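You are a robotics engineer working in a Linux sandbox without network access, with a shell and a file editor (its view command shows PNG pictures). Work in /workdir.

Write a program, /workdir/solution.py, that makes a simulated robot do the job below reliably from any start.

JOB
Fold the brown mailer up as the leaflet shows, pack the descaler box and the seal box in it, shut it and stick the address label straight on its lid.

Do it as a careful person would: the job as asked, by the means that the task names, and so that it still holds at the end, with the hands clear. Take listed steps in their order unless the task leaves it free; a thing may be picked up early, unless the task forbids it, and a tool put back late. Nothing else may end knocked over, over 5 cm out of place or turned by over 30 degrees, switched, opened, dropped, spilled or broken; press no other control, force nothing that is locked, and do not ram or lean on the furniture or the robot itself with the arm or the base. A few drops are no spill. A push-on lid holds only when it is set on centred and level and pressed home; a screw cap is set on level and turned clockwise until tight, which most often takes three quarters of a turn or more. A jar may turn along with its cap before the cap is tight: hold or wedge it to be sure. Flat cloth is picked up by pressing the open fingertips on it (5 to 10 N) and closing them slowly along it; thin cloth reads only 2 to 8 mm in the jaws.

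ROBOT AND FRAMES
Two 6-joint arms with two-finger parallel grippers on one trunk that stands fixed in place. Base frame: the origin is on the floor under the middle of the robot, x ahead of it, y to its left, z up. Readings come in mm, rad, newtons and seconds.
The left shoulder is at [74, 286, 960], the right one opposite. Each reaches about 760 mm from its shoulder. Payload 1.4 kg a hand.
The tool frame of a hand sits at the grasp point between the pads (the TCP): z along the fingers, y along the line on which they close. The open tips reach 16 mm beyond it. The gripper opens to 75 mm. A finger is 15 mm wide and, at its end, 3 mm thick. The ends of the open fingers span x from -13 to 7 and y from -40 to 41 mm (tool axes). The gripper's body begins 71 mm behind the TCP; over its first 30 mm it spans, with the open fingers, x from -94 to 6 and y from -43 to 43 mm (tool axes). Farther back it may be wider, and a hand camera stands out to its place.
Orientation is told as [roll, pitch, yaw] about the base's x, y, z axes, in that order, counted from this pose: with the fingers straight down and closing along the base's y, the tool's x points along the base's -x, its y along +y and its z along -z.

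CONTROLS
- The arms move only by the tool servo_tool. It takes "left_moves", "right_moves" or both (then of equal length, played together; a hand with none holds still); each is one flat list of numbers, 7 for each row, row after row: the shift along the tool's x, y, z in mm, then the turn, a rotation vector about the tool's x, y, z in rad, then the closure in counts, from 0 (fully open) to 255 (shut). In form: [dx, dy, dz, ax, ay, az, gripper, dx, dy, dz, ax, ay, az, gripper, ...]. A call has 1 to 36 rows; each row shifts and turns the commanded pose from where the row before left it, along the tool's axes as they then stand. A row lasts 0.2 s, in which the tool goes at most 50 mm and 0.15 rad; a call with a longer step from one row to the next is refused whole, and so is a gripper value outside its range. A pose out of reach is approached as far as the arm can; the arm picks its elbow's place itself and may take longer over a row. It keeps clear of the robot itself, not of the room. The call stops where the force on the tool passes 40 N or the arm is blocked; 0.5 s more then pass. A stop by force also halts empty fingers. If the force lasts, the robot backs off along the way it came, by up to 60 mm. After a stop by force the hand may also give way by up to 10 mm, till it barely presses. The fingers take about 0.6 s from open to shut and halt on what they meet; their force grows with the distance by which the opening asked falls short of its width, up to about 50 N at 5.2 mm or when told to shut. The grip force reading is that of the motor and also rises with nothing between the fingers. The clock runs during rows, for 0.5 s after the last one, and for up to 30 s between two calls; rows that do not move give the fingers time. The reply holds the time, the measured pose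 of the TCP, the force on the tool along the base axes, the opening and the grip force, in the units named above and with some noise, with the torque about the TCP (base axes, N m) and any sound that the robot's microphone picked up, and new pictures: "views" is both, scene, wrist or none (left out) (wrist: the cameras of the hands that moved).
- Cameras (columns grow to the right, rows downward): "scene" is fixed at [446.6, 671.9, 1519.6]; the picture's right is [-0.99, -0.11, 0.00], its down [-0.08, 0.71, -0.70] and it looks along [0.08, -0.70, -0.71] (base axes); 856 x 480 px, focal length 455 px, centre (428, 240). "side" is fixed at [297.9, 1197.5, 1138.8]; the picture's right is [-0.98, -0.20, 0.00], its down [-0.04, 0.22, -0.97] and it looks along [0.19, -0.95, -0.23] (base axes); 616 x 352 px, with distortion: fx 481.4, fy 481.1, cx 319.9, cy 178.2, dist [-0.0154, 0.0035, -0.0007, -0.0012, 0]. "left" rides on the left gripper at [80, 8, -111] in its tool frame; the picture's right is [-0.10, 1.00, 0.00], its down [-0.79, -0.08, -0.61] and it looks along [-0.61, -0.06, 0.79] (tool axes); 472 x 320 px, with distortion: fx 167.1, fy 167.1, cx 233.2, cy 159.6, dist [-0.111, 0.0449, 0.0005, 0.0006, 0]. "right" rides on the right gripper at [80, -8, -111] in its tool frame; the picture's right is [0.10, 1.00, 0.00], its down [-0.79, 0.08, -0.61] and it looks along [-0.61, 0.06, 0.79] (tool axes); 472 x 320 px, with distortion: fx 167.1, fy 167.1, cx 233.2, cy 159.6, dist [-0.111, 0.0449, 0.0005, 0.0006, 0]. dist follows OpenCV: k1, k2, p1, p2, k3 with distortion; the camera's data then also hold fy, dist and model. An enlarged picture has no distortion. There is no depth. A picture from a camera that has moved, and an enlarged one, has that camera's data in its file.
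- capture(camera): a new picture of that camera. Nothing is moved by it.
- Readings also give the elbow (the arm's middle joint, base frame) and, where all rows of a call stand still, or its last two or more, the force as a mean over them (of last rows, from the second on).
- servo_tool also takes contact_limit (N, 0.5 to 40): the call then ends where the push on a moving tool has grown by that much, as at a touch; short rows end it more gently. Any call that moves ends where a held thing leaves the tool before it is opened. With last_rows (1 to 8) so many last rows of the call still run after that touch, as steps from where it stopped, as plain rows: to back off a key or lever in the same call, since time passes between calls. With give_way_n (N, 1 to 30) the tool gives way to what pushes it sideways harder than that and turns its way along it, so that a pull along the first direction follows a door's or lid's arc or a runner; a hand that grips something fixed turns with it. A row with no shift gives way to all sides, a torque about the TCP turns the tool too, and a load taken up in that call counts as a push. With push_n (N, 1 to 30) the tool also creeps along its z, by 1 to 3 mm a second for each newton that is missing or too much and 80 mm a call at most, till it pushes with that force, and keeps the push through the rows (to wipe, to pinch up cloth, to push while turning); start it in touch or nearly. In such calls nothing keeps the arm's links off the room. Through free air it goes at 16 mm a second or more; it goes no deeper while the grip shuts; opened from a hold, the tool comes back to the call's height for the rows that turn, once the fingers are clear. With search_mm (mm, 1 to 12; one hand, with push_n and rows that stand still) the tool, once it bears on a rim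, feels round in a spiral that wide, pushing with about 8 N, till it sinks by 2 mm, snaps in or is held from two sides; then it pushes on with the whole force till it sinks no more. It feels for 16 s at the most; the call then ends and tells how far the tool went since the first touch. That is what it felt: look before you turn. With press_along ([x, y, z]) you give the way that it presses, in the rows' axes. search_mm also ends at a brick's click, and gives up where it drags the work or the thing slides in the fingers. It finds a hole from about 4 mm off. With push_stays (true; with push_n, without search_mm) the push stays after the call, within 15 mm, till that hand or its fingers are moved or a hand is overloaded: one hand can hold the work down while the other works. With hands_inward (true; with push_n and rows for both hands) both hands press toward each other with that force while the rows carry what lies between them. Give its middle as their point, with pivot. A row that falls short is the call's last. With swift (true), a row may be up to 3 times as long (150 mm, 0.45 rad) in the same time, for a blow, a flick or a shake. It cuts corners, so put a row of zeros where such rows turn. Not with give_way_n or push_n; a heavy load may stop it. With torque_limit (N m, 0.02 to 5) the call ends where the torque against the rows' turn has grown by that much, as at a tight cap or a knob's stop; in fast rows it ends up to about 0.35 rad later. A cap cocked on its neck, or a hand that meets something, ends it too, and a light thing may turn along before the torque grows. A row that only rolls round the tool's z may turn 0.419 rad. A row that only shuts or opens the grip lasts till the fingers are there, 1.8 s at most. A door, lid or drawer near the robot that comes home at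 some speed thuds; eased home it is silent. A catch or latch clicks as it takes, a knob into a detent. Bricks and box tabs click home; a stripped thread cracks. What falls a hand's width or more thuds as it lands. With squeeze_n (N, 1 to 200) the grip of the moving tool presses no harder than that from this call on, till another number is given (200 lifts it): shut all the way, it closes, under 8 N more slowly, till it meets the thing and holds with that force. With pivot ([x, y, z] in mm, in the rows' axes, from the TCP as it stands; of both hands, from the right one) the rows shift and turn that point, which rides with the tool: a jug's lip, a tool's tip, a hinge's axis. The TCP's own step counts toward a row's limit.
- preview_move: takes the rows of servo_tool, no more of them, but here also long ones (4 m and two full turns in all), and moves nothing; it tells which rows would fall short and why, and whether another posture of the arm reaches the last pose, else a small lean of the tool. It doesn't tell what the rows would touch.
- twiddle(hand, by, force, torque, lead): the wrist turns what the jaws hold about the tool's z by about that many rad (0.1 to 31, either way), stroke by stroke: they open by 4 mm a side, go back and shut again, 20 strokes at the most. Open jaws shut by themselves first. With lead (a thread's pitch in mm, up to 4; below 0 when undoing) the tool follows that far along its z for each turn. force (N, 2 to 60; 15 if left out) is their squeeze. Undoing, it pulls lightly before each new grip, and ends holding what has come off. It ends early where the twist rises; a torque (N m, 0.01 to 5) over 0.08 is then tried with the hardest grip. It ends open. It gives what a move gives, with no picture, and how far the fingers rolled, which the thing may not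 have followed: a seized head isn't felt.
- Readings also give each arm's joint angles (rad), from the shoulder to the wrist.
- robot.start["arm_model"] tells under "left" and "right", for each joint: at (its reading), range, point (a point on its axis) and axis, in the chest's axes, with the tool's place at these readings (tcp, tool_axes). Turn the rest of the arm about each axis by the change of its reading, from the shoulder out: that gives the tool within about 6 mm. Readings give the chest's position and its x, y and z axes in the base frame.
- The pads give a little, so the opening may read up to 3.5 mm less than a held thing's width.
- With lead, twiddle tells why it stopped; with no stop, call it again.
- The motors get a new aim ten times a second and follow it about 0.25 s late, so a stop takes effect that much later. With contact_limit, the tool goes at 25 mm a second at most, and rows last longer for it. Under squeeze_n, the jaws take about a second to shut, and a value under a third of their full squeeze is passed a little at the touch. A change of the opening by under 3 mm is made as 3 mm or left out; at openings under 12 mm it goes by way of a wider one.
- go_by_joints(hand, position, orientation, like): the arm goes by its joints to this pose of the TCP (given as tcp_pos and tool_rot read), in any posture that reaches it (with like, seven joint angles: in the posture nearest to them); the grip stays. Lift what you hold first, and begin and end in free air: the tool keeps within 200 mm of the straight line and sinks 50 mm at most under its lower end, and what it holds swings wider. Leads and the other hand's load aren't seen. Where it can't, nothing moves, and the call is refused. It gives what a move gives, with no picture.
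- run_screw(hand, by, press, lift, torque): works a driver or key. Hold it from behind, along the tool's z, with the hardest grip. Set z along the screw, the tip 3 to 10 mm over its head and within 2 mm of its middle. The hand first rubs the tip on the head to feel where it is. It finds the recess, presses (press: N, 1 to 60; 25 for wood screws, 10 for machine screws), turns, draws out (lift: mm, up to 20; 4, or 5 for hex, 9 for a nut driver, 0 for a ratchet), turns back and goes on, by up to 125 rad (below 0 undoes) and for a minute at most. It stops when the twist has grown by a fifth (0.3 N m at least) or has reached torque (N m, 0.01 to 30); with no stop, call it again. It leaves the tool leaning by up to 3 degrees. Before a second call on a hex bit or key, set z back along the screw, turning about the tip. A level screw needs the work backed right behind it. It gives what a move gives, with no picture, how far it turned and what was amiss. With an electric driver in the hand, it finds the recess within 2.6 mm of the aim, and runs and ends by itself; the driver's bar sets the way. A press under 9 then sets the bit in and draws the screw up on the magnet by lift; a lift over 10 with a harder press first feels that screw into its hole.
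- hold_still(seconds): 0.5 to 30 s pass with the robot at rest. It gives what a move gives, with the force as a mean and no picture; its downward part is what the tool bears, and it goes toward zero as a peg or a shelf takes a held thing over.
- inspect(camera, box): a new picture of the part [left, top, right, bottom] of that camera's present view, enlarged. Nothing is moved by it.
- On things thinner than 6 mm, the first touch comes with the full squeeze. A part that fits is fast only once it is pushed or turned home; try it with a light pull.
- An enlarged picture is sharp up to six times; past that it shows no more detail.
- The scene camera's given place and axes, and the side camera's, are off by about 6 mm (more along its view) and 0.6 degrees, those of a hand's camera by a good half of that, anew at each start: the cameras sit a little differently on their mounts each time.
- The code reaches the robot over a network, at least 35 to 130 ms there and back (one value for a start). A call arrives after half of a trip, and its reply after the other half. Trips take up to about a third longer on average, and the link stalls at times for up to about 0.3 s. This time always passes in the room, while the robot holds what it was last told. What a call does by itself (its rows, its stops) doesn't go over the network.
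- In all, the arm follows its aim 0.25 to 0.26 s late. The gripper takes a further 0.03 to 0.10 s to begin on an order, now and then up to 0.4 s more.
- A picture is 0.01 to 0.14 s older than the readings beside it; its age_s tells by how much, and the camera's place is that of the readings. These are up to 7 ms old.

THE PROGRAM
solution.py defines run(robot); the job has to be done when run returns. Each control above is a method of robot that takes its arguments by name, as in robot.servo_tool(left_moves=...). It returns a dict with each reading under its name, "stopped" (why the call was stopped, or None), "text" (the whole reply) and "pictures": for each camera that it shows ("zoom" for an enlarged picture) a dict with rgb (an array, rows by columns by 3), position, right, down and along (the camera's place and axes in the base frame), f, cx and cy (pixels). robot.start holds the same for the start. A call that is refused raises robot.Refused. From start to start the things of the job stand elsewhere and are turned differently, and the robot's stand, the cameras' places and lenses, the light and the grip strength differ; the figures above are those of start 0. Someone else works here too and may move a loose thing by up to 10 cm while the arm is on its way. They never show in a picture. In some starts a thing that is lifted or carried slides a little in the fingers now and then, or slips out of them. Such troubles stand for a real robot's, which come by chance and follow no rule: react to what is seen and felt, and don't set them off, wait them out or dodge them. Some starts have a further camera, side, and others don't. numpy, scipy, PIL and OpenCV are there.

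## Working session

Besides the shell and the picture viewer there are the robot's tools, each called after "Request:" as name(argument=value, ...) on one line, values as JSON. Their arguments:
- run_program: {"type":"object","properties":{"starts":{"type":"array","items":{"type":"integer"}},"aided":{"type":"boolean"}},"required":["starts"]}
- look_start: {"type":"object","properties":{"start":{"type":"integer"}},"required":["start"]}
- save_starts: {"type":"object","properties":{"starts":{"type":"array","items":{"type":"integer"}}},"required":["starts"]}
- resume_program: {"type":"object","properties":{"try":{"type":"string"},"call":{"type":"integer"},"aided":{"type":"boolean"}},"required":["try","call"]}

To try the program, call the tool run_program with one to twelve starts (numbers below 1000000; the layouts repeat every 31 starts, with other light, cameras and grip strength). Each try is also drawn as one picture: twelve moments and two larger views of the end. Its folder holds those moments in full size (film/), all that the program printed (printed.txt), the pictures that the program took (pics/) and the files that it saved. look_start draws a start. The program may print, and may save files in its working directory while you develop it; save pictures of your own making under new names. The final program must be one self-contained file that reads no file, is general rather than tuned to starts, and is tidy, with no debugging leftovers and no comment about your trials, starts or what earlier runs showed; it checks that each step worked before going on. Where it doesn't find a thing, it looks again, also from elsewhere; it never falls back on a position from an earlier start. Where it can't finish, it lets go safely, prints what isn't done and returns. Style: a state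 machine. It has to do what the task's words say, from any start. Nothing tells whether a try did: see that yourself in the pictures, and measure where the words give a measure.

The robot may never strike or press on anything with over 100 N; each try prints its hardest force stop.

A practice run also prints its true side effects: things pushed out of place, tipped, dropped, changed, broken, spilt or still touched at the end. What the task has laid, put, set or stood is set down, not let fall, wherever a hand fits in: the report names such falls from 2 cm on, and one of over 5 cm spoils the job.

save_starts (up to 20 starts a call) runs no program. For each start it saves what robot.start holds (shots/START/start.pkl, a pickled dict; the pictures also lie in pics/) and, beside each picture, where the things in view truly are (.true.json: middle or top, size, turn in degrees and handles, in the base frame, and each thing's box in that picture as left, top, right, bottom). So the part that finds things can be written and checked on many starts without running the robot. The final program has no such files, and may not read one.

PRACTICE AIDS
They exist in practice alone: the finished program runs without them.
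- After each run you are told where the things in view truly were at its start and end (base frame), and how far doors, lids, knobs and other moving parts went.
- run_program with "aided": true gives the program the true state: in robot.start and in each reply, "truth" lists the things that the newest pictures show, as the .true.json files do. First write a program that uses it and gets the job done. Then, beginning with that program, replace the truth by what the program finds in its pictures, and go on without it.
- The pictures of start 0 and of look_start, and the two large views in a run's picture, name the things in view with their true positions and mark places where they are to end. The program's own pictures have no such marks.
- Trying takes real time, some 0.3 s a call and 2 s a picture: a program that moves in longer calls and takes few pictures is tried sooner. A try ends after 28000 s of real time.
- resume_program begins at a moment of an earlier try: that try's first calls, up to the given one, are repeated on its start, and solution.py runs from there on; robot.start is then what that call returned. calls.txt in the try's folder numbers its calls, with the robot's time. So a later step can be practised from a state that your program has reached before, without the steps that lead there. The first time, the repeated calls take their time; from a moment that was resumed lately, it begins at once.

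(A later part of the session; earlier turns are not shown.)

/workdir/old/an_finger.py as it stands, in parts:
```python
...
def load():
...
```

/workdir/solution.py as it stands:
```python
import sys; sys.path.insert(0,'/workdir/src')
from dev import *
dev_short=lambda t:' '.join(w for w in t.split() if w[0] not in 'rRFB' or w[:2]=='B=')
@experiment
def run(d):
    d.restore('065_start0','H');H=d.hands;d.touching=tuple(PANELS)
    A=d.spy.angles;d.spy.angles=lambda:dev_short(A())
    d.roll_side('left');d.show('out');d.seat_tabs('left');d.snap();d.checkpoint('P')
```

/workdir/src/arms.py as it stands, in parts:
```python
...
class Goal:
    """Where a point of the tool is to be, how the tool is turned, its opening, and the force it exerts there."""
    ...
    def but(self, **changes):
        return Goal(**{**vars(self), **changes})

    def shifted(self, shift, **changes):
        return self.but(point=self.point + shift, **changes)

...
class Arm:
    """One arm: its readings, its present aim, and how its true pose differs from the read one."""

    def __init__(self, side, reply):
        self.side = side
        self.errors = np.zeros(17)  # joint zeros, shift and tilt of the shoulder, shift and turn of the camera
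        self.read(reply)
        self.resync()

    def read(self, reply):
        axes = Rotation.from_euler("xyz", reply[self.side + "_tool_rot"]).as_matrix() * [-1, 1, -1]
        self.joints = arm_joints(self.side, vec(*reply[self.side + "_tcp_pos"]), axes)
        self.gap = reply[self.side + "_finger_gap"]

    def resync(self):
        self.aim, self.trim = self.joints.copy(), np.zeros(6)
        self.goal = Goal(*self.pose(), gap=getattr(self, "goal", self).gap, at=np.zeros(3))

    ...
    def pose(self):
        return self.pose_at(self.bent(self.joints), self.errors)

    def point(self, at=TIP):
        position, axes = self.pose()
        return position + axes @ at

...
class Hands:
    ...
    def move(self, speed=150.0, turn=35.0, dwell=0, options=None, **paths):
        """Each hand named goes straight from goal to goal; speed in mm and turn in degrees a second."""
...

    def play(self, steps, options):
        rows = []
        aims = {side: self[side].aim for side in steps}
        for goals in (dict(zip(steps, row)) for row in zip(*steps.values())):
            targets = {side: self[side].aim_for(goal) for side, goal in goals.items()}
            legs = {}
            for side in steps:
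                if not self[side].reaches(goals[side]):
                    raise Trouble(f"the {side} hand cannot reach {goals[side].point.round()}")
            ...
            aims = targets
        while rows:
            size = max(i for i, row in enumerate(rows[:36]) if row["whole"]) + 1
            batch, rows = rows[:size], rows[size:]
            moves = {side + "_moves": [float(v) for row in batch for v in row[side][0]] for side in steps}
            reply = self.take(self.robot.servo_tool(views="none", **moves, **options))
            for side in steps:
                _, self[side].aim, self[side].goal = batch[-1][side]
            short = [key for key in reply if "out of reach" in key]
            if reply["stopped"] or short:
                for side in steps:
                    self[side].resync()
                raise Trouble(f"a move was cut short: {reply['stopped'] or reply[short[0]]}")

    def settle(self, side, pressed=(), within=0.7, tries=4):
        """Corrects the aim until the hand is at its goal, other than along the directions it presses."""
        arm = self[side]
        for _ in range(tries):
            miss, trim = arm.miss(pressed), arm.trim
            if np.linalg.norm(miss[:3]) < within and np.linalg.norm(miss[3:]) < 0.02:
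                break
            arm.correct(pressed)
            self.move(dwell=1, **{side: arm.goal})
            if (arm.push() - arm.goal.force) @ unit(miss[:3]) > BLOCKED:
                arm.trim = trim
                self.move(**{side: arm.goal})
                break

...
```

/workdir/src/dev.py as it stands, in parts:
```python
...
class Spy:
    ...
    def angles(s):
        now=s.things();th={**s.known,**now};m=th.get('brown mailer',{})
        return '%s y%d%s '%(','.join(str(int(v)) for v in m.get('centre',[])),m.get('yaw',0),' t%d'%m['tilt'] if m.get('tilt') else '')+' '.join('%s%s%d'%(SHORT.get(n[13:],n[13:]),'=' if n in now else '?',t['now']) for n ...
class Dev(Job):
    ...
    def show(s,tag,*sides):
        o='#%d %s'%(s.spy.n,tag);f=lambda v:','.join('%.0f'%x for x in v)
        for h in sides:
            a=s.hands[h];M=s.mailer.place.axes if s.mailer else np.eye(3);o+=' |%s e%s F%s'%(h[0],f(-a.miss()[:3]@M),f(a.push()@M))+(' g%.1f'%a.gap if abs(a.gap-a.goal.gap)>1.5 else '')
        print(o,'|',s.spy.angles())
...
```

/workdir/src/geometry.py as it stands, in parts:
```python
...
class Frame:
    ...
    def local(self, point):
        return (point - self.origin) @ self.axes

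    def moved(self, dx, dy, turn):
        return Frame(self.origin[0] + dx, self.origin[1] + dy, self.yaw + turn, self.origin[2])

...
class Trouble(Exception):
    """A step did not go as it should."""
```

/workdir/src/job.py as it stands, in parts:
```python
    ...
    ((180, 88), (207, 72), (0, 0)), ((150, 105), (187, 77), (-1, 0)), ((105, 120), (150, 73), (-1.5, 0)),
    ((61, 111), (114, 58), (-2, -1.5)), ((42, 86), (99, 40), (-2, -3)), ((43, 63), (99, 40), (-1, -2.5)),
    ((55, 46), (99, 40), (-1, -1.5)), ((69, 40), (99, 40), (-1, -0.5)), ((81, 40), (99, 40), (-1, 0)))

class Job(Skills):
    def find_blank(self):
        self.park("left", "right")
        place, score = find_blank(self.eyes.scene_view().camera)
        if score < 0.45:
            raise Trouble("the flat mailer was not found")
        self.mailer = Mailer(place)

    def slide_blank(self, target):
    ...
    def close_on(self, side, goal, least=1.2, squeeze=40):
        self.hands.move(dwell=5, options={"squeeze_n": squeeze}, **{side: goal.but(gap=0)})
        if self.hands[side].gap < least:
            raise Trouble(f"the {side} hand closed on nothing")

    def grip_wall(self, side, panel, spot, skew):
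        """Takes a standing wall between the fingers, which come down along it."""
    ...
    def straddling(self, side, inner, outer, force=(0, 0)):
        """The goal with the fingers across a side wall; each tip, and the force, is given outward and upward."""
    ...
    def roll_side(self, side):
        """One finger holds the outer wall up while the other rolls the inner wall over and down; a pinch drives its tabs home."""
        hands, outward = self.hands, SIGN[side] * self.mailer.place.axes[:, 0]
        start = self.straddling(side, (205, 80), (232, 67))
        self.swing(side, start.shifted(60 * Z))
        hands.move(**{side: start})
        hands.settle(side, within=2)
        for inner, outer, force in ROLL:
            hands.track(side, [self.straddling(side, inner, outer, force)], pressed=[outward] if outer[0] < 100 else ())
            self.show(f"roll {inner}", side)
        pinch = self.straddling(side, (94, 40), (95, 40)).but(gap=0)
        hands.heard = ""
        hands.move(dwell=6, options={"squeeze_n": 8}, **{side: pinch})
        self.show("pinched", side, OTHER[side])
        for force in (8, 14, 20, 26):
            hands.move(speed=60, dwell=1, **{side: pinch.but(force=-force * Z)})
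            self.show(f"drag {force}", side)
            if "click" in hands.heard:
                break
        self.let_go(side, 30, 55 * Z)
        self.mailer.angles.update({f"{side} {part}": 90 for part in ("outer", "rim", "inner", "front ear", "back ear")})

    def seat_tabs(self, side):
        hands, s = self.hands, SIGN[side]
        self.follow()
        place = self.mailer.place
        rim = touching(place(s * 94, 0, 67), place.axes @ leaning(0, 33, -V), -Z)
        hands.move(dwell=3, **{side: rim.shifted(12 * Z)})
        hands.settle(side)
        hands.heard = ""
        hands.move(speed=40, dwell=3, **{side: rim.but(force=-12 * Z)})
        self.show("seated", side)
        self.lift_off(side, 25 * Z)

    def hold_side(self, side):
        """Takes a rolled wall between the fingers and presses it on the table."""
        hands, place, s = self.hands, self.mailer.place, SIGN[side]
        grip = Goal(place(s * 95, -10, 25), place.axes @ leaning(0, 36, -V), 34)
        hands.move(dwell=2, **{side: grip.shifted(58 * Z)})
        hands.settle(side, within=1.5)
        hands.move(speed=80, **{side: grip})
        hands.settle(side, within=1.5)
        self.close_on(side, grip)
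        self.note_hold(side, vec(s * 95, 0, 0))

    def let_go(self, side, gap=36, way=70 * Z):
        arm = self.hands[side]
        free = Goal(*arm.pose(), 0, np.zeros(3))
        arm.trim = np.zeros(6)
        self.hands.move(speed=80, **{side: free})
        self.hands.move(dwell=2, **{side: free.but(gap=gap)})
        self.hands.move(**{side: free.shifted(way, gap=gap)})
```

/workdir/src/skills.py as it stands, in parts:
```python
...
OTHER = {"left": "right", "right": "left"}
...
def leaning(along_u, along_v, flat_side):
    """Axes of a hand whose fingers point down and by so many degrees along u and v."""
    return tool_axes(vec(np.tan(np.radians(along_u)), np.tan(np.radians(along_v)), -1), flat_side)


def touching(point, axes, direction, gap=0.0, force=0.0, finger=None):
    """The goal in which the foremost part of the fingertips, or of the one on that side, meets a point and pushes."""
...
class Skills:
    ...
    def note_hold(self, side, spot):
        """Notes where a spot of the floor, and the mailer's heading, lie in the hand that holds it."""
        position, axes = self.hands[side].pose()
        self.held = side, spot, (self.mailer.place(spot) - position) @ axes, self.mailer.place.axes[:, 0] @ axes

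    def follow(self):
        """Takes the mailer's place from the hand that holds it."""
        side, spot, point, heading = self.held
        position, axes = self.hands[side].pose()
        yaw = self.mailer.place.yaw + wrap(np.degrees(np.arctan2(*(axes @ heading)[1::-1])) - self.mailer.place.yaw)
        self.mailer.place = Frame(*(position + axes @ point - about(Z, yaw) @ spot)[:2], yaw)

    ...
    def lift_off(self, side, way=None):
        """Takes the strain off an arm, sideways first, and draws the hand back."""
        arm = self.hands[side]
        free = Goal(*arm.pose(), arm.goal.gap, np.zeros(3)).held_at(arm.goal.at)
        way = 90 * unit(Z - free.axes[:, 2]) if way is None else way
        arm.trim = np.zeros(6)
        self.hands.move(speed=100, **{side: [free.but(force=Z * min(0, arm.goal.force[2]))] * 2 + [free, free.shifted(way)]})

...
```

Request:
resume_program(try="065_start0", call=415, aided=true)

```text
start 0: the program ran to its end; ended at 645 s after 14 calls; force stops 0; side effects: sp box right side is still touched; sp box right inner is still touched; sp box left side is still touched; sp box left inner is still touched; picture: runs/066_start0/film.png
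truly, at the start (base frame, mm): brown mailer middle [424.0, 115.0, 741.0], turned -84.0 degrees; descaler box middle [561.0, -416.0, 762.0], turned -17.0 degrees; brown mailer inside top [428.0, 115.0, 743.0], turned -84.0 degrees; seal box middle [586.0, -335.0, 761.0], turned -17.0 degrees; address label middle [616.0, -241.0, 827.0], turned -17.0 degrees; brown mailer right front ear middle [345.0, -16.0, 741.0], turned to -0.0 degrees (shut 90.0, open 0.0); brown mailer front wall middle [332.0, 106.0, 741.0], turned to 0.0 degrees (shut 90.0, open 0.0); brown mailer right outer wall middle [437.0, -15.0, 741.0], turned to 0.0 degrees (shut 90.0, open 0.0); brown mailer right wall top middle [440.0, -49.0, 741.0], turned to 0.0 degrees (shut 90.0, open 0.0); brown mailer left front ear middle [321.0, 228.0, 741.0], turned to -0.0 degrees (shut 90.0, open 0.0); brown mailer right inner wall middle [443.0, -84.0, 741.0], turned to 0.0 degrees (shut 90.0, open 0.0); brown mailer left outer wall middle [412.0, 244.0, 741.0], turned to 0.0 degrees (shut 90.0, open 0.0); brown mailer right back ear middle [527.0, 2.0, 741.0], turned to 0.0 degrees (shut 90.0, open 0.0); brown mailer back wall middle [517.0, 124.0, 741.0], turned to -0.0 degrees (shut 90.0, open 0.0); brown mailer left wall top middle [408.0, 279.0, 741.0], turned to 0.0 degrees (shut 90.0, open 0.0); brown mailer left inner wall middle [405.0, 313.0, 741.0], turned to 0.0 degrees (shut 90.0, open 0.0)
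truly, at the end (base frame, mm): brown mailer middle [403.0, 218.0, 742.0], turned -84.0 degrees; descaler box middle [561.0, -416.0, 762.0], turned -17.0 degrees; brown mailer inside top [407.0, 219.0, 743.0], turned -84.0 degrees; seal box middle [586.0, -335.0, 761.0], turned -17.0 degrees; address label middle [616.0, -241.0, 827.0], turned -17.0 degrees; brown mailer left wall top middle [393.0, 312.0, 805.0], turned to 94.7 degrees (shut 90.0, open 0.0); brown mailer right front ear middle [378.0, 120.0, 773.0], turned to 90.0 degrees (shut 90.0, open 0.0); brown mailer right outer wall middle [414.0, 121.0, 773.0], turned to 90.4 degrees (shut 90.0, open 0.0); brown mailer right inner wall middle [413.0, 127.0, 775.0], turned to 98.9 degrees (shut 90.0, open 0.0); brown mailer left inner wall middle [395.0, 299.0, 775.0], turned to 65.9 degrees (shut 90.0, open 0.0); brown mailer left outer wall middle [393.0, 316.0, 774.0], turned to 90.3 degrees (shut 90.0, open 0.0); brown mailer left front ear middle [358.0, 309.0, 773.0], turned to 89.9 degrees (shut 90.0, open 0.0); brown mailer right wall top middle [413.0, 124.0, 805.0], turned to 81.5 degrees (shut 90.0, open 0.0); brown mailer left back ear middle [428.0, 316.0, 773.0], turned to 89.9 degrees (shut 90.0, open 0.0); brown mailer right back ear middle [448.0, 127.0, 773.0], turned to 90.0 degrees (shut 90.0, open 0.0); brown mailer front wall middle [341.0, 212.0, 773.0], turned to 87.8 degrees (shut 90.0, open 0.0)
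truly, parts that move: brown mailer right front ear turns from 90 (shut) to 0 (open) degrees: -0 at the start, -0 to 90 on the way, 90 at the end; brown mailer front wall turns from 90 (shut) to 0 (open) degrees: 0 at the start, 0 to 89.5 on the way, 87.8 at the end; brown mailer right outer wall turns from 90 (shut) to 0 (open) degrees: 0 at the start, 0 to 90.4 on the way, 90.4 at the end; brown mailer right wall top turns from 90 (shut) to 0 (open) degrees: 0 at the start, 0 to 81.8 on the way, 81.5 at the end; brown mailer left front ear turns from 90 (shut) to 0 (open) degrees: -0 at the start, -43.2 to 149.9 on the way, 89.9 at the end; brown mailer right inner wall turns from 90 (shut) to 0 (open) degrees: 0 at the start, 0 to 99.5 on the way, 98.9 at the end; brown mailer left outer wall turns from 90 (shut) to 0 (open) degrees: 0 at the start, 0 to 90.4 on the way, 90.3 at the end; brown mailer right back ear turns from 90 (shut) to 0 (open) degrees: 0 at the start, 0 to 90 on the way, 90 at the end
#420 roll (180, 88) |l e0,-3,-3 F-1,-1,2 g29.8 | 402,221,741 y-84 lbe=84 lfe=83 LI=10 LO=42 LT=5
#421 roll (150, 105) |l e0,-3,0 F0,-1,1 | 402,221,742 y-84 lbe?84 lfe=86 LI=10 LO=59 LT=6
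#422 roll (105, 120) |l e1,1,3 F-0,-1,1 | 402,221,742 y-84 lbe=88 lfe=88 LI=12 LO=81 LT=7
#423 roll (61, 111) |l e-2,-3,-5 F1,0,-0 | 402,221,742 y-84 lbe=90 lfe=90 LI=26 LO=90 LT=22
#424 roll (42, 86) |l e-2,-1,-1 F2,0,-1 g74.9 | 402,221,741 y-84 lbe=90 lfe=90 LI=26 LO=90 LT=49
#425 roll (43, 63) |l e-0,1,-1 F0,-1,0 | 402,220,741 y-84 lbe=90 lfe=90 LI=26 LO=90 LT=74
#426 roll (55, 46) |l e0,1,1 F1,0,-1 | 402,219,741 y-84 lbe=89 lfe=89 LI=24 LO=89 LT=97
#427 roll (69, 40) |l e2,2,3 F1,0,-1 | 402,219,741 y-84 lbe=90 lfe=90 LI=41 LO=90 LT=99
   #428 extra {'stopped in row 1 (left hand)': 'the held thing left the tool; the commanded pose is now the measured one'}
TROUBLE a move was cut short: stopped in row 1 (left hand): the held thing left the tool; the commanded pose is now the measured one ['File "solution.py", line 8, in run', 'File "/workdir/src/job.py", line 323, in roll_side', 'File "/workdir/src/arms.py", line 291, in track']
#428 trouble |l e0,0,0 F0,0,0 |r e9,-8,-3 F-1,1,-12 g8.7 | 403,218,742 y-84 lbe=89 lfe=89 LI=65 LO=90 LT=94
```

```bash
cd /workdir; python3 - <<'EOF'
s=open('src/job.py').read()
a=s.index('    ((61, 111), (114, 58)');b=s.index('class Job(')
s=s[:a]+'''    ((63, 108), (116, 55), (-2, -1.5)), ((45, 85), (99, 40), (-2, -3)), ((42, 64), (99, 38), (-1, -2.5)),
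    ((48, 40), (99, 30), (-1, -2)), ((54, 20), (99, 20), (-1, -2)), ((56, 8), (99, 9), (-1, -2)))


'''+s[b:]
a=s.index('        pinch = self.straddling(side, (94, 40)');b=s.index('        self.mailer.angles.update({f"{side} {part}": 90')
s=s[:a]+'''        hands.settle(side, pressed=[outward], within=1.5, tries=2)
        self.show("low", side)
        for inner in (62, 68, 75, 82):
            hands.move(speed=40, dwell=1, options={"squeeze_n": 30}, **{side: self.straddling(side, (inner, 8), (99, 8 + (99 - inner) / 20), (-1, -1))})
            self.show(f"close {inner}", side)
        hands.move(dwell=5, **{side: self.straddling(side, (94, 8), (95, 8.03)).but(gap=0)})
        self.show("pinched", side, OTHER[side])
        self.let_go(side, 30, 80 * Z)
'''+s[b:]
s=s.replace('''        hands, outward = self.hands, SIGN[side] * self.mailer.place.axes[:, 0]
''','''        hands, outward = self.hands, SIGN[side] * self.mailer.place.axes[:, 0]
        hands[side].holding = False
''')
s=s.replace('''            raise Trouble(f"the {side} hand closed on nothing")
''','''            raise Trouble(f"the {side} hand closed on nothing")
        self.hands[side].holding = True
''').replace('''        free = Goal(*arm.pose(), 0, np.zeros(3))
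        arm.trim = np.zeros(6)
''','''        free = Goal(*arm.pose(), 0, np.zeros(3))
        arm.trim, arm.holding = np.zeros(6), False
''')
open('src/job.py','w').write(s)
s=open('src/arms.py').read()
a=s.index('            short = [key for key');b=s.index('    def settle(')
s=s[:a]+'''            short = [key for key in reply if "out of reach" in key]
            if reply["stopped"] or short:
                for side in steps:
                    self[side].resync()
                if "left the tool" in (reply["stopped"] or "") and not any(self[side].holding for side in steps) and retries:
                    return self.play({side: goals[-2:] for side, goals in steps.items()}, options, retries - 1)
                raise Trouble(f"a move was cut short: {reply['stopped'] or reply[short[0]]}")

'''+s[b:]
s=s.replace("def play(self, steps, options):","def play(self, steps, options, retries=2):")
s=s.replace('''    """One arm: its readings, its present aim, and how its true pose differs from the read one."""
''','''    """One arm: its readings, its present aim, and how its true pose differs from the read one."""

    holding = False
''')
open('src/arms.py','w').write(s)
EOF
python3 mock.py 0
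```

```text
mock done []
```

Request:
resume_program(try="065_start0", call=415, aided=true)

```text
start 0: the program ran to its end; ended at 670 s after 34 calls; force stops 0; side effects: sp box right side is still touched; sp box right inner is still touched; picture: runs/067_start0/film.png
truly, at the start (base frame, mm): brown mailer middle [424.0, 115.0, 741.0], turned -84.0 degrees; descaler box middle [561.0, -416.0, 762.0], turned -17.0 degrees; brown mailer inside top [428.0, 115.0, 743.0], turned -84.0 degrees; seal box middle [586.0, -335.0, 761.0], turned -17.0 degrees; address label middle [616.0, -241.0, 827.0], turned -17.0 degrees; brown mailer right front ear middle [345.0, -16.0, 741.0], turned to -0.0 degrees (shut 90.0, open 0.0); brown mailer front wall middle [332.0, 106.0, 741.0], turned to 0.0 degrees (shut 90.0, open 0.0); brown mailer right outer wall middle [437.0, -15.0, 741.0], turned to 0.0 degrees (shut 90.0, open 0.0); brown mailer right wall top middle [440.0, -49.0, 741.0], turned to 0.0 degrees (shut 90.0, open 0.0); brown mailer left front ear middle [321.0, 228.0, 741.0], turned to -0.0 degrees (shut 90.0, open 0.0); brown mailer right inner wall middle [443.0, -84.0, 741.0], turned to 0.0 degrees (shut 90.0, open 0.0); brown mailer left outer wall middle [412.0, 244.0, 741.0], turned to 0.0 degrees (shut 90.0, open 0.0); brown mailer right back ear middle [527.0, 2.0, 741.0], turned to 0.0 degrees (shut 90.0, open 0.0); brown mailer back wall middle [517.0, 124.0, 741.0], turned to -0.0 degrees (shut 90.0, open 0.0); brown mailer left wall top middle [408.0, 279.0, 741.0], turned to 0.0 degrees (shut 90.0, open 0.0); brown mailer left inner wall middle [405.0, 313.0, 741.0], turned to 0.0 degrees (shut 90.0, open 0.0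)
truly, at the end (base frame, mm): brown mailer middle [404.0, 217.0, 742.0], turned -84.0 degrees; descaler box middle [561.0, -416.0, 762.0], turned -17.0 degrees; brown mailer inside top [408.0, 217.0, 743.0], turned -84.0 degrees; seal box middle [586.0, -335.0, 761.0], turned -17.0 degrees; address label middle [616.0, -241.0, 827.0], turned -17.0 degrees; brown mailer right front ear middle [378.0, 118.0, 773.0], turned to 89.8 degrees (shut 90.0, open 0.0); brown mailer right outer wall middle [414.0, 119.0, 774.0], turned to 90.3 degrees (shut 90.0, open 0.0); brown mailer right inner wall middle [413.0, 125.0, 775.0], turned to 99.2 degrees (shut 90.0, open 0.0); brown mailer right wall top middle [413.0, 123.0, 805.0], turned to 81.2 degrees (shut 90.0, open 0.0); brown mailer left wall top middle [394.0, 311.0, 806.0], turned to 69.5 degrees (shut 90.0, open 0.0); brown mailer right back ear middle [448.0, 126.0, 773.0], turned to 89.8 degrees (shut 90.0, open 0.0); brown mailer left inner wall middle [394.0, 307.0, 776.0], turned to 108.9 degrees (shut 90.0, open 0.0); brown mailer left outer wall middle [393.0, 314.0, 773.0], turned to 89.9 degrees (shut 90.0, open 0.0); brown mailer left front ear middle [359.0, 308.0, 773.0], turned to 89.6 degrees (shut 90.0, open 0.0); brown mailer left lid wing middle [462.0, 334.0, 865.0], turned to 0.0 degrees (shut 90.0, open 0.0); brown mailer left back ear middle [428.0, 315.0, 773.0], turned to 89.6 degrees (shut 90.0, open 0.0)
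truly, parts that move: brown mailer right front ear turns from 90 (shut) to 0 (open) degrees: -0 at the start, -0 to 90 on the way, 89.8 at the end; brown mailer front wall turns from 90 (shut) to 0 (open) degrees: 0 at the start, 0 to 87.8 on the way, 87.8 at the end; brown mailer right outer wall turns from 90 (shut) to 0 (open) degrees: 0 at the start, 0 to 90.4 on the way, 90.3 at the end; brown mailer right wall top turns from 90 (shut) to 0 (open) degrees: 0 at the start, 0 to 81.4 on the way, 81.2 at the end; brown mailer left front ear turns from 90 (shut) to 0 (open) degrees: -0 at the start, -0 to 90 on the way, 89.6 at the end; brown mailer right inner wall turns from 90 (shut) to 0 (open) degrees: 0 at the start, 0 to 99.2 on the way, 99.2 at the end; brown mailer left outer wall turns from 90 (shut) to 0 (open) degrees: 0 at the start, 0 to 90.4 on the way, 89.9 at the end; brown mailer right back ear turns from 90 (shut) to 0 (open) degrees: 0 at the start, 0 to 89.9 on the way, 89.8 at the end
#421 roll (180, 88) |l e-4,-1,1 F0,0,0 g29.8 | 402,221,741 y-84 lfe=83 LI=10 LO=42 LT=5
#422 roll (150, 105) |l e3,0,1 F0,-0,1 | 402,221,742 y-84 lfe=86 LI=11 LO=60 LT=6
#423 roll (105, 120) |l e3,-2,1 F0,0,1 | 402,221,742 y-84 lbe=88 lfe=88 LI=12 LO=82 LT=7
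#424 roll (63, 108) |l e-0,-2,-3 F0,-1,1 | 402,221,742 y-84 lbe=90 lfe=90 LI=26 LO=90 LT=23
#425 roll (45, 85) |l e-2,-0,-0 F2,1,-2 | 402,221,741 y-84 lbe=90 lfe=90 LI=26 LO=90 LT=50
#426 roll (42, 64) |l e-1,1,-0 F0,-1,-1 | 402,221,741 y-84 lbe=90 lfe=90 LI=26 LO=90 LT=72
#427 roll (48, 40) |l e1,2,4 F1,0,-2 | 402,220,741 y-84 lbe=89 lfe=89 LI=23 LO=89 LT=98
#428 roll (54, 20) |l e1,5,4 F1,1,-4 | 402,219,741 y-84 lbe=90 lfe=90 LI=42 LO=90 LT=99
#429 roll (56, 8) |l e1,4,0 F1,-1,-1 | 402,219,741 y-84 lbe=89 lfe=89 LI=47 LO=90 LT=99
#430 low |l e2,1,-1 F1,-3,2 | 402,218,741 y-84 lbe=89 lfe=89 LI=49 LO=88 LT=97
   #431 extra {'stopped in row 2 (left hand)': 'the held thing left the tool; the commanded pose is now the measured one'}
#432 close 62 |l e1,1,-1 F0,-1,2 g35.3 | 402,218,742 y-84 lbe=90 lfe=90 LI=56 LO=90 LT=99
   #433 extra {'stopped in row 2 (left hand)': 'the held thing left the tool; the commanded pose is now the measured one'}
#434 close 68 |l e3,0,-1 F0,-1,1 | 402,217,742 y-84 lbe=89 lfe=89 LI=75 LO=89 LT=84
   #435 extra {'stopped in row 2 (left hand)': 'the held thing left the tool; the commanded pose is now the measured one'}
#436 close 75 |l e3,0,-1 F0,-1,1 | 403,216,742 y-84 lbe=89 lfe=89 LI=88 LO=89 LT=79
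   #437 extra {'stopped in row 2 (left hand)': 'the held thing left the tool; the commanded pose is now the measured one'}
#438 close 82 |l e4,1,-1 F0,-1,1 | 403,216,742 y-84 lbe=89 lfe=89 LI=103 LO=90 LT=70
#439 pinched |l e4,1,-0 F-0,-0,1 g8.7 |r e12,-7,-2 F-1,1,-12 g8.7 | 403,216,742 y-84 lbe=89 lfe=89 LI=108 LO=90 LT=71
#442 out | 403,216,742 y-84 lbe=89 lfe=89 LI=109 LO=89 LT=69
#447 seated |l e1,-10,-1 F0,3,-18 | 403,216,742 y-84 lbe=89 lfe=89 LI=108 LO=89 LT=69
checkpoint P call 449
```

```bash
cd /workdir; python3 - <<'EOF'
s=open('src/job.py').read()
s=s.replace("for inner in (62, 68, 75, 82):","for inner in (65, 74, 82):")
s=s.replace('''        self.let_go(side, 30, 80 * Z)
''','''        place, tip = self.mailer.place, hands[side].point()
        self.mailer.place = place.moved(*(place.local(tip)[0] - SIGN[side] * 95.3) * place.axes[:2, 0], 0)
        self.note_hold(*self.held[:2])
        self.let_go(side, 30, 75 * Z)
''')
a=s.index('    def seat_tabs(');b=s.index('    def hold_side(')
s=s[:a]+'''    def seat_tabs(self, side):
        """Presses on the rim of a rolled wall till its tabs click into their slots."""
        hands = self.hands
        hands.heard = ""
        for across in (93, 90.5, 95.5):
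            self.follow()
            place = self.mailer.place
            rim = touching(place(SIGN[side] * across, 4, 67), place.axes @ leaning(0, 33, -V), -Z)
            hands.move(dwell=3, **{side: rim.shifted(8 * Z)})
            hands.settle(side)
            hands.move(speed=40, dwell=3, **{side: rim.but(force=-11 * Z)})
            self.show(f"seated {across}", side)
            self.lift_off(side, 15 * Z)
            if "click" in hands.heard:
                return
        raise Trouble(f"the {side} tabs did not click")

'''+s[b:]
open('src/job.py','w').write(s)
EOF
sed -i "s/d.seat_tabs('left');d.snap()/d.seat_tabs('left');d.lift_off('left',100*Z);d.park('left');d.look({'lid':5},8);d.snap()/" solution.py; python3 mock.py 0
```

```text
mock done ['TROUBLE the left tabs did not click []\n']
```

Request:
resume_program(try="065_start0", call=415, aided=true)

```text
start 0: the program ran to its end; ended at 687 s after 44 calls; force stops 0; side effects: sp box right side is still touched; sp box right inner is still touched; picture: runs/068_start0/film.png
truly, at the start (base frame, mm): brown mailer middle [424.0, 115.0, 741.0], turned -84.0 degrees; descaler box middle [561.0, -416.0, 762.0], turned -17.0 degrees; brown mailer inside top [428.0, 115.0, 743.0], turned -84.0 degrees; seal box middle [586.0, -335.0, 761.0], turned -17.0 degrees; address label middle [616.0, -241.0, 827.0], turned -17.0 degrees; brown mailer right front ear middle [345.0, -16.0, 741.0], turned to -0.0 degrees (shut 90.0, open 0.0); brown mailer front wall middle [332.0, 106.0, 741.0], turned to 0.0 degrees (shut 90.0, open 0.0); brown mailer right outer wall middle [437.0, -15.0, 741.0], turned to 0.0 degrees (shut 90.0, open 0.0); brown mailer right wall top middle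 [440.0, -49.0, 741.0], turned to 0.0 degrees (shut 90.0, open 0.0); brown mailer left front ear middle [321.0, 228.0, 741.0], turned to -0.0 degrees (shut 90.0, open 0.0); brown mailer right inner wall middle [443.0, -84.0, 741.0], turned to 0.0 degrees (shut 90.0, open 0.0); brown mailer left outer wall middle [412.0, 244.0, 741.0], turned to 0.0 degrees (shut 90.0, open 0.0); brown mailer right back ear middle [527.0, 2.0, 741.0], turned to 0.0 degrees (shut 90.0, open 0.0); brown mailer back wall middle [517.0, 124.0, 741.0], turned to -0.0 degrees (shut 90.0, open 0.0); brown mailer left wall top middle [408.0, 279.0, 741.0], turned to 0.0 degrees (shut 90.0, open 0.0); brown mailer left inner wall middle [405.0, 313.0, 741.0], turned to 0.0 degrees (shut 90.0, open 0.0)
truly, at the end (base frame, mm): brown mailer middle [403.0, 218.0, 741.0], turned -84.0 degrees; descaler box middle [561.0, -416.0, 762.0], turned -17.0 degrees; brown mailer inside top [407.0, 219.0, 743.0], turned -84.0 degrees; seal box middle [586.0, -335.0, 761.0], turned -17.0 degrees; address label middle [616.0, -241.0, 827.0], turned -17.0 degrees; brown mailer right front ear middle [378.0, 120.0, 773.0], turned to 89.9 degrees (shut 90.0, open 0.0); brown mailer right outer wall middle [413.0, 121.0, 773.0], turned to 90.3 degrees (shut 90.0, open 0.0); brown mailer right inner wall middle [413.0, 127.0, 774.0], turned to 99.2 degrees (shut 90.0, open 0.0); brown mailer left wall top middle [393.0, 313.0, 806.0], turned to 69.8 degrees (shut 90.0, open 0.0); brown mailer right wall top middle [413.0, 124.0, 805.0], turned to 81.2 degrees (shut 90.0, open 0.0); brown mailer right back ear middle [448.0, 128.0, 773.0], turned to 89.9 degrees (shut 90.0, open 0.0); brown mailer left inner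 wall middle [393.0, 309.0, 776.0], turned to 107.8 degrees (shut 90.0, open 0.0); brown mailer left outer wall middle [392.0, 316.0, 773.0], turned to 89.8 degrees (shut 90.0, open 0.0); brown mailer left front ear middle [358.0, 309.0, 773.0], turned to 89.6 degrees (shut 90.0, open 0.0); brown mailer left back ear middle [427.0, 317.0, 773.0], turned to 89.6 degrees (shut 90.0, open 0.0); brown mailer left lid wing middle [461.0, 336.0, 865.0], turned to 0.0 degrees (shut 90.0, open 0.0)
truly, parts that move: brown mailer right front ear turns from 90 (shut) to 0 (open) degrees: -0 at the start, -0 to 90 on the way, 89.9 at the end; brown mailer front wall turns from 90 (shut) to 0 (open) degrees: 0 at the start, 0 to 87.8 on the way, 87.8 at the end; brown mailer right outer wall turns from 90 (shut) to 0 (open) degrees: 0 at the start, 0 to 90.4 on the way, 90.3 at the end; brown mailer right wall top turns from 90 (shut) to 0 (open) degrees: 0 at the start, 0 to 81.3 on the way, 81.2 at the end; brown mailer left front ear turns from 90 (shut) to 0 (open) degrees: -0 at the start, -0 to 90 on the way, 89.6 at the end; brown mailer right inner wall turns from 90 (shut) to 0 (open) degrees: 0 at the start, 0 to 99.2 on the way, 99.2 at the end; brown mailer left outer wall turns from 90 (shut) to 0 (open) degrees: 0 at the start, 0 to 90.4 on the way, 89.8 at the end; brown mailer right back ear turns from 90 (shut) to 0 (open) degrees: 0 at the start, 0 to 89.9 on the way, 89.9 at the end
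#419 roll (180, 88) |l e0,-4,-5 F-1,-1,2 g29.8 | 402,221,741 y-84 lbe=84 lfe=83 LI=10 LO=42 LT=5
#420 roll (150, 105) |l e3,-3,-2 F-1,-2,2 | 402,221,742 y-84 lbe?84 lfe=86 LI=10 LO=60 LT=6
#421 roll (105, 120) |l e-1,-3,3 F2,2,-0 | 402,221,742 y-84 lbe=88 lfe=88 LI=12 LO=80 LT=7
#422 roll (63, 108) |l e-1,-2,-4 F2,1,-1 | 402,221,742 y-84 lbe=90 lfe=90 LI=26 LO=90 LT=23
#423 roll (45, 85) |l e-2,-0,-2 F2,0,-2 | 402,221,741 y-84 lbe=90 lfe=90 LI=26 LO=90 LT=51
#424 roll (42, 64) |l e-1,1,0 F0,-1,-0 | 402,221,741 y-84 lbe=90 lfe=90 LI=26 LO=90 LT=72
#425 roll (48, 40) |l e2,2,4 F2,0,-2 | 402,220,741 y-84 lbe=90 lfe=90 LI=24 LO=90 LT=95
#426 roll (54, 20) |l e1,5,5 F2,2,-6 | 402,220,741 y-84 lbe=90 lfe=90 LI=41 LO=90 LT=99
#427 roll (56, 8) |l e2,5,3 F2,1,-5 | 402,219,741 y-84 lbe=89 lfe=89 LI=47 LO=90 LT=99
#429 low |l e1,1,-1 F2,-1,-4 | 402,219,741 y-84 lbe=89 lfe=89 LI=49 LO=89 LT=98
   #430 extra {'stopped in row 2 (left hand)': 'the held thing left the tool; the commanded pose is now the measured one'}
#431 close 65 |l e1,1,-1 F0,-1,1 | 402,219,742 y-84 lbe=90 lfe=90 LI=58 LO=90 LT=99
#432 close 74 |l e3,1,-1 F-0,-1,1 | 402,218,741 y-84 lbe=89 lfe=89 LI=78 LO=90 LT=85
#433 close 82 |l e4,1,-0 F0,-1,1 | 403,217,741 y-84 lbe=89 lfe=89 LI=100 LO=90 LT=71
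#434 pinched |l e3,1,-0 F-0,-1,1 g8.7 |r e10,-8,-3 F-1,1,-12 g8.7 | 403,217,741 y-84 lbe=89 lfe=89 LI=108 LO=90 LT=71
#437 out | 403,217,742 y-84 lbe=89 lfe=89 LI=109 LO=89 LT=69
#443 seated 93 |l e-1,-8,1 F-0,3,-15 | 403,218,742 y-84 lbe=89 lfe=89 LI=108 LO=89 LT=69
#450 seated 90.5 |l e1,-10,-1 F-0,3,-14 | 403,218,742 y-84 lbe=89 lfe=89 LI=108 LO=89 LT=69
#457 seated 95.5 |l e-3,-9,0 F-0,3,-14 | 403,218,742 y-84 lbe=89 lfe=89 LI=107 LO=89 LT=69
TROUBLE the left tabs did not click []
#458 trouble |l e0,-5,-6 F-0,-1,3 |r e9,-8,-3 F-0,1,-12 g8.7 | 403,218,742 y-84 lbe=89 lfe=89 LI=107 LO=89 LT=69
```

```bash
cd /workdir; python3 - <<'EOF'
s=open('src/job.py').read()
a=s.index('        self.let_go(side, 30, 75 * Z)');b=s.index('    def hold_side(')
s=s[:a]+'''        self.seat_tabs(side)
        self.mailer.angles.update({f"{side} {part}": 90 for part in ("outer", "rim", "inner", "front ear", "back ear")})

    def seat_tabs(self, side):
        """Pinches the rolled wall lightly and strokes it downward till its tabs click into their slots."""
        hands = self.hands
        hands.heard = ""
        high = self.straddling(side, (93, 42), (94, 42))
        for squeeze in (8, 12, 5):
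            hands.move(dwell=2, **{side: hands[side].goal.but(gap=20, force=(0, 0, 0))})
            hands.move(speed=80, **{side: high.but(gap=20)})
            hands.settle(side, within=1.5, tries=2)
            self.show("high", side)
            hands.move(dwell=6, options={"squeeze_n": squeeze}, **{side: high.but(gap=0)})
            self.show("pinched", side)
            for force in (8, 14, 20, 26):
                hands.move(speed=60, dwell=1, **{side: high.but(gap=0, force=-force * Z)})
                self.show(f"drag {force}", side)
                if "click" in hands.heard:
                    return self.let_go(side, 30, 60 * Z)
        raise Trouble(f"the {side} tabs did not click")

'''+s[b:]
open('src/job.py','w').write(s)
EOF
sed -i "s/d.seat_tabs('left');//" solution.py; python3 mock.py 0
```

```text
MOCK seat_tabs 353 {'left trunk': -8}
MOCK seat_tabs 346 {'left trunk': -8}
mock done ['TROUBLE the left tabs did not click [\'File "/workdir/solution.py", line 8, in run\']\n']
```

Request:
resume_program(try="065_start0", call=415, aided=true)

```text
start 0: the program ran to its end; ended at 672 s after 34 calls; force stops 0; side effects: sp box right side is still touched; sp box right inner is still touched; picture: runs/069_start0/film.png
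truly, at the start (base frame, mm): brown mailer middle [424.0, 115.0, 741.0], turned -84.0 degrees; descaler box middle [561.0, -416.0, 762.0], turned -17.0 degrees; brown mailer inside top [428.0, 115.0, 743.0], turned -84.0 degrees; seal box middle [586.0, -335.0, 761.0], turned -17.0 degrees; address label middle [616.0, -241.0, 827.0], turned -17.0 degrees; brown mailer right front ear middle [345.0, -16.0, 741.0], turned to -0.0 degrees (shut 90.0, open 0.0); brown mailer front wall middle [332.0, 106.0, 741.0], turned to 0.0 degrees (shut 90.0, open 0.0); brown mailer right outer wall middle [437.0, -15.0, 741.0], turned to 0.0 degrees (shut 90.0, open 0.0); brown mailer right wall top middle [440.0, -49.0, 741.0], turned to 0.0 degrees (shut 90.0, open 0.0); brown mailer left front ear middle [321.0, 228.0, 741.0], turned to -0.0 degrees (shut 90.0, open 0.0); brown mailer right inner wall middle [443.0, -84.0, 741.0], turned to 0.0 degrees (shut 90.0, open 0.0); brown mailer left outer wall middle [412.0, 244.0, 741.0], turned to 0.0 degrees (shut 90.0, open 0.0); brown mailer right back ear middle [527.0, 2.0, 741.0], turned to 0.0 degrees (shut 90.0, open 0.0); brown mailer back wall middle [517.0, 124.0, 741.0], turned to -0.0 degrees (shut 90.0, open 0.0); brown mailer left wall top middle [408.0, 279.0, 741.0], turned to 0.0 degrees (shut 90.0, open 0.0); brown mailer left inner wall middle [405.0, 313.0, 741.0], turned to 0.0 degrees (shut 90.0, open 0.0)
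truly, at the end (base frame, mm): brown mailer middle [402.0, 218.0, 742.0], turned -84.0 degrees; descaler box middle [561.0, -416.0, 762.0], turned -17.0 degrees; brown mailer inside top [406.0, 219.0, 743.0], turned -84.0 degrees; seal box middle [586.0, -335.0, 761.0], turned -17.0 degrees; address label middle [616.0, -241.0, 827.0], turned -17.0 degrees; brown mailer right front ear middle [378.0, 120.0, 772.0], turned to 89.8 degrees (shut 90.0, open 0.0); brown mailer right outer wall middle [413.0, 121.0, 773.0], turned to 90.3 degrees (shut 90.0, open 0.0); brown mailer right inner wall middle [412.0, 127.0, 774.0], turned to 99.1 degrees (shut 90.0, open 0.0); brown mailer right wall top middle [413.0, 125.0, 805.0], turned to 81.3 degrees (shut 90.0, open 0.0); brown mailer right back ear middle [447.0, 128.0, 772.0], turned to 89.8 degrees (shut 90.0, open 0.0); brown mailer front wall middle [340.0, 211.0, 773.0], turned to 88.6 degrees (shut 90.0, open 0.0); brown mailer back wall middle [464.0, 225.0, 773.0], turned to 88.7 degrees (shut 90.0, open 0.0); brown mailer right lid wing middle [483.0, 116.0, 865.0], turned to -0.0 degrees (shut 90.0, open 0.0); brown mailer lid middle [471.0, 226.0, 864.0], turned to -4.8 degrees (shut 90.0, open 0.0); brown mailer left inner wall middle [392.0, 309.0, 775.0], turned to 98.6 degrees (shut 90.0, open 0.0); brown mailer left front ear middle [357.0, 309.0, 772.0], turned to 89.5 degrees (shut 90.0, open 0.0)
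truly, parts that move: brown mailer right front ear turns from 90 (shut) to 0 (open) degrees: -0 at the start, -0 to 90 on the way, 89.8 at the end; brown mailer front wall turns from 90 (shut) to 0 (open) degrees: 0 at the start, 0 to 88.6 on the way, 88.6 at the end; brown mailer right outer wall turns from 90 (shut) to 0 (open) degrees: 0 at the start, 0 to 90.4 on the way, 90.3 at the end; brown mailer right wall top turns from 90 (shut) to 0 (open) degrees: 0 at the start, 0 to 81.3 on the way, 81.3 at the end; brown mailer left front ear turns from 90 (shut) to 0 (open) degrees: -0 at the start, -0 to 90 on the way, 89.5 at the end; brown mailer right inner wall turns from 90 (shut) to 0 (open) degrees: 0 at the start, 0 to 99.1 on the way, 99.1 at the end; brown mailer left outer wall turns from 90 (shut) to 0 (open) degrees: 0 at the start, 0 to 90.4 on the way, 89.6 at the end; brown mailer right back ear turns from 90 (shut) to 0 (open) degrees: 0 at the start, 0 to 89.9 on the way, 89.8 at the end
#421 roll (180, 88) |l e-4,-1,1 F0,0,0 g29.8 | 402,221,741 y-84 lfe=83 LI=10 LO=42 LT=5
#422 roll (150, 105) |l e2,0,1 F0,0,1 | 402,221,742 y-84 lfe=86 LI=10 LO=60 LT=6
#423 roll (105, 120) |l e4,-2,1 F-0,-0,1 | 402,221,742 y-84 lbe=88 lfe=88 LI=12 LO=82 LT=7
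#424 roll (63, 108) |l e-1,-1,-2 F1,-0,-0 | 402,221,742 y-84 lbe=90 lfe=90 LI=26 LO=90 LT=21
#425 roll (45, 85) |l e-2,-0,-1 F1,-0,-2 | 402,221,741 y-84 lbe=90 lfe=90 LI=26 LO=90 LT=50
#426 roll (42, 64) |l e-1,1,-0 F0,-1,-0 | 402,220,741 y-84 lbe=90 lfe=90 LI=27 LO=90 LT=72
#427 roll (48, 40) |l e0,2,4 F1,-0,-2 g49.6 | 402,220,741 y-84 lbe=90 lfe=90 LI=25 LO=90 LT=97
#428 roll (54, 20) |l e1,4,4 F2,1,-5 | 402,220,741 y-84 lbe=90 lfe=90 LI=41 LO=90 LT=99
#429 roll (56, 8) |l e1,4,1 F1,-0,-3 | 402,220,741 y-84 lbe=89 lfe=89 LI=48 LO=90 LT=99
#431 low |l e1,4,1 F1,-3,1 | 402,220,741 y-84 lbe=89 lfe=89 LI=48 LO=90 LT=99
   #432 extra {'stopped in row 2 (left hand)': 'the held thing left the tool; the commanded pose is now the measured one'}
#433 close 65 |l e-0,2,0 F1,-1,0 | 401,219,741 y-83 lbe=89 lfe=89 LI=59 LO=90 LT=99
#434 close 74 |l e2,2,1 F1,-0,-0 | 401,219,741 y-83 lbe=89 lfe=89 LI=79 LO=90 LT=84
#435 close 82 |l e4,2,1 F1,-0,-1 | 402,218,741 y-83 lbe=90 lfe=90 LI=100 LO=90 LT=71
#436 pinched |l e3,2,1 F-0,-0,0 g8.7 |r e9,-8,-3 F-1,1,-12 g8.7 | 402,218,741 y-84 lbe=89 lfe=89 LI=108 LO=90 LT=71
#439 high |l e1,-0,1 F-0,0,1 | 402,218,742 y-84 lbe=89 lfe=89 LI=99 LO=89 LT=79
   #440 extra {'heard': 'click, click'}
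#440 pinched |l e-1,-0,1 F0,-0,1 g8.9 | 402,218,742 y-84 lbe=89 lfe=89 LI=99 LO=90 LT=80
#441 drag 8 |l e-3,1,2 F0,-0,-7 g8.9 | 402,218,742 y-84 lbe=89 lfe=89 LI=99 LO=90 LT=80
#444 out | 402,218,742 y-84 lbe=89 lfe=89 LI=98 LO=89 LT=80
   seen  q0.62 ~0 [402.9 215.4] -84.3 front=90 back=88 lid=-4 lfe=90 lbe=90 lo=90 lr=90 li=90 rfe=90 rbe=90 ro=90 rr=90 ri=90
checkpoint P call 449
```

```bash
cd /workdir; python3 - <<'EOF'
import json,numpy as np
L=json.load(open('layouts.json'));print(type(L),L[0] if isinstance(L,list) else list(L.items())[0])
t=json.load(open('shots/0/pics/'+sorted(__import__('os').listdir('shots/0/pics'))[-1])) if 0 else None
import glob;print(glob.glob('shots/0/*')+glob.glob('shots/0/pics/*'))
f=[x for x in glob.glob('shots/0/**/*scene*.true.json',recursive=True)][0];T=json.load(open(f));T=T['things'] if isinstance(T,dict) else T
for x in T:
    if 'mailer ' not in x['name'] or 'inside' in x['name']: print(x)
EOF
```

```text
<class 'dict'> ('0', {'mailer': [424.3145827424427, 114.6700661819205, -1.4740467103089696], 'label': [616.0, -241.0, -0.29670597283903605]})
['shots/0/start.pkl', 'shots/0/pics', 'shots/0/pics/000_scene.png', 'shots/0/pics/000_left.json', 'shots/0/pics/000_left.png', 'shots/0/pics/000_side.true.json', 'shots/0/pics/000_scene.json', 'shots/0/pics/000_scene.true.json', 'shots/0/pics/000_right.true.json', 'shots/0/pics/000_right.png', 'shots/0/pics/000_left.true.json', 'shots/0/pics/000_side.json', 'shots/0/pics/000_right.json', 'shots/0/pics/000_side.png']
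{'name': 'brown mailer', 'centre': [424.0, 115.0, 741.0], 'size': [196.0, 123.0, 3.0], 'yaw': -84.0, 'tilt': 0, 'foot_top_z': [740.0, 743.0], 'box': [436, 280, 502, 361]}
{'name': 'descaler box', 'centre': [561.0, -416.0, 762.0], 'size': [90.0, 50.0, 20.0], 'yaw': -17.0, 'tilt': 0, 'foot_top_z': [752.0, 772.0], 'box': [411, 145, 447, 167]}
{'name': 'brown mailer inside', 'top': [428.0, 115.0, 743.0], 'size': [152.0, 96.0], 'yaw': -84.0}
{'name': 'seal box', 'centre': [586.0, -335.0, 761.0], 'size': [75.0, 46.0, 18.0], 'yaw': -17.0, 'tilt': 0, 'foot_top_z': [752.0, 770.0], 'box': [407, 162, 432, 183]}
{'name': 'address label', 'centre': [616.0, -241.0, 827.0], 'size': [60.0, 90.0, 0.0], 'yaw': -17.0, 'tilt': 0, 'foot_top_z': [826.0, 828.0], 'box': [381, 160, 418, 186]}
```

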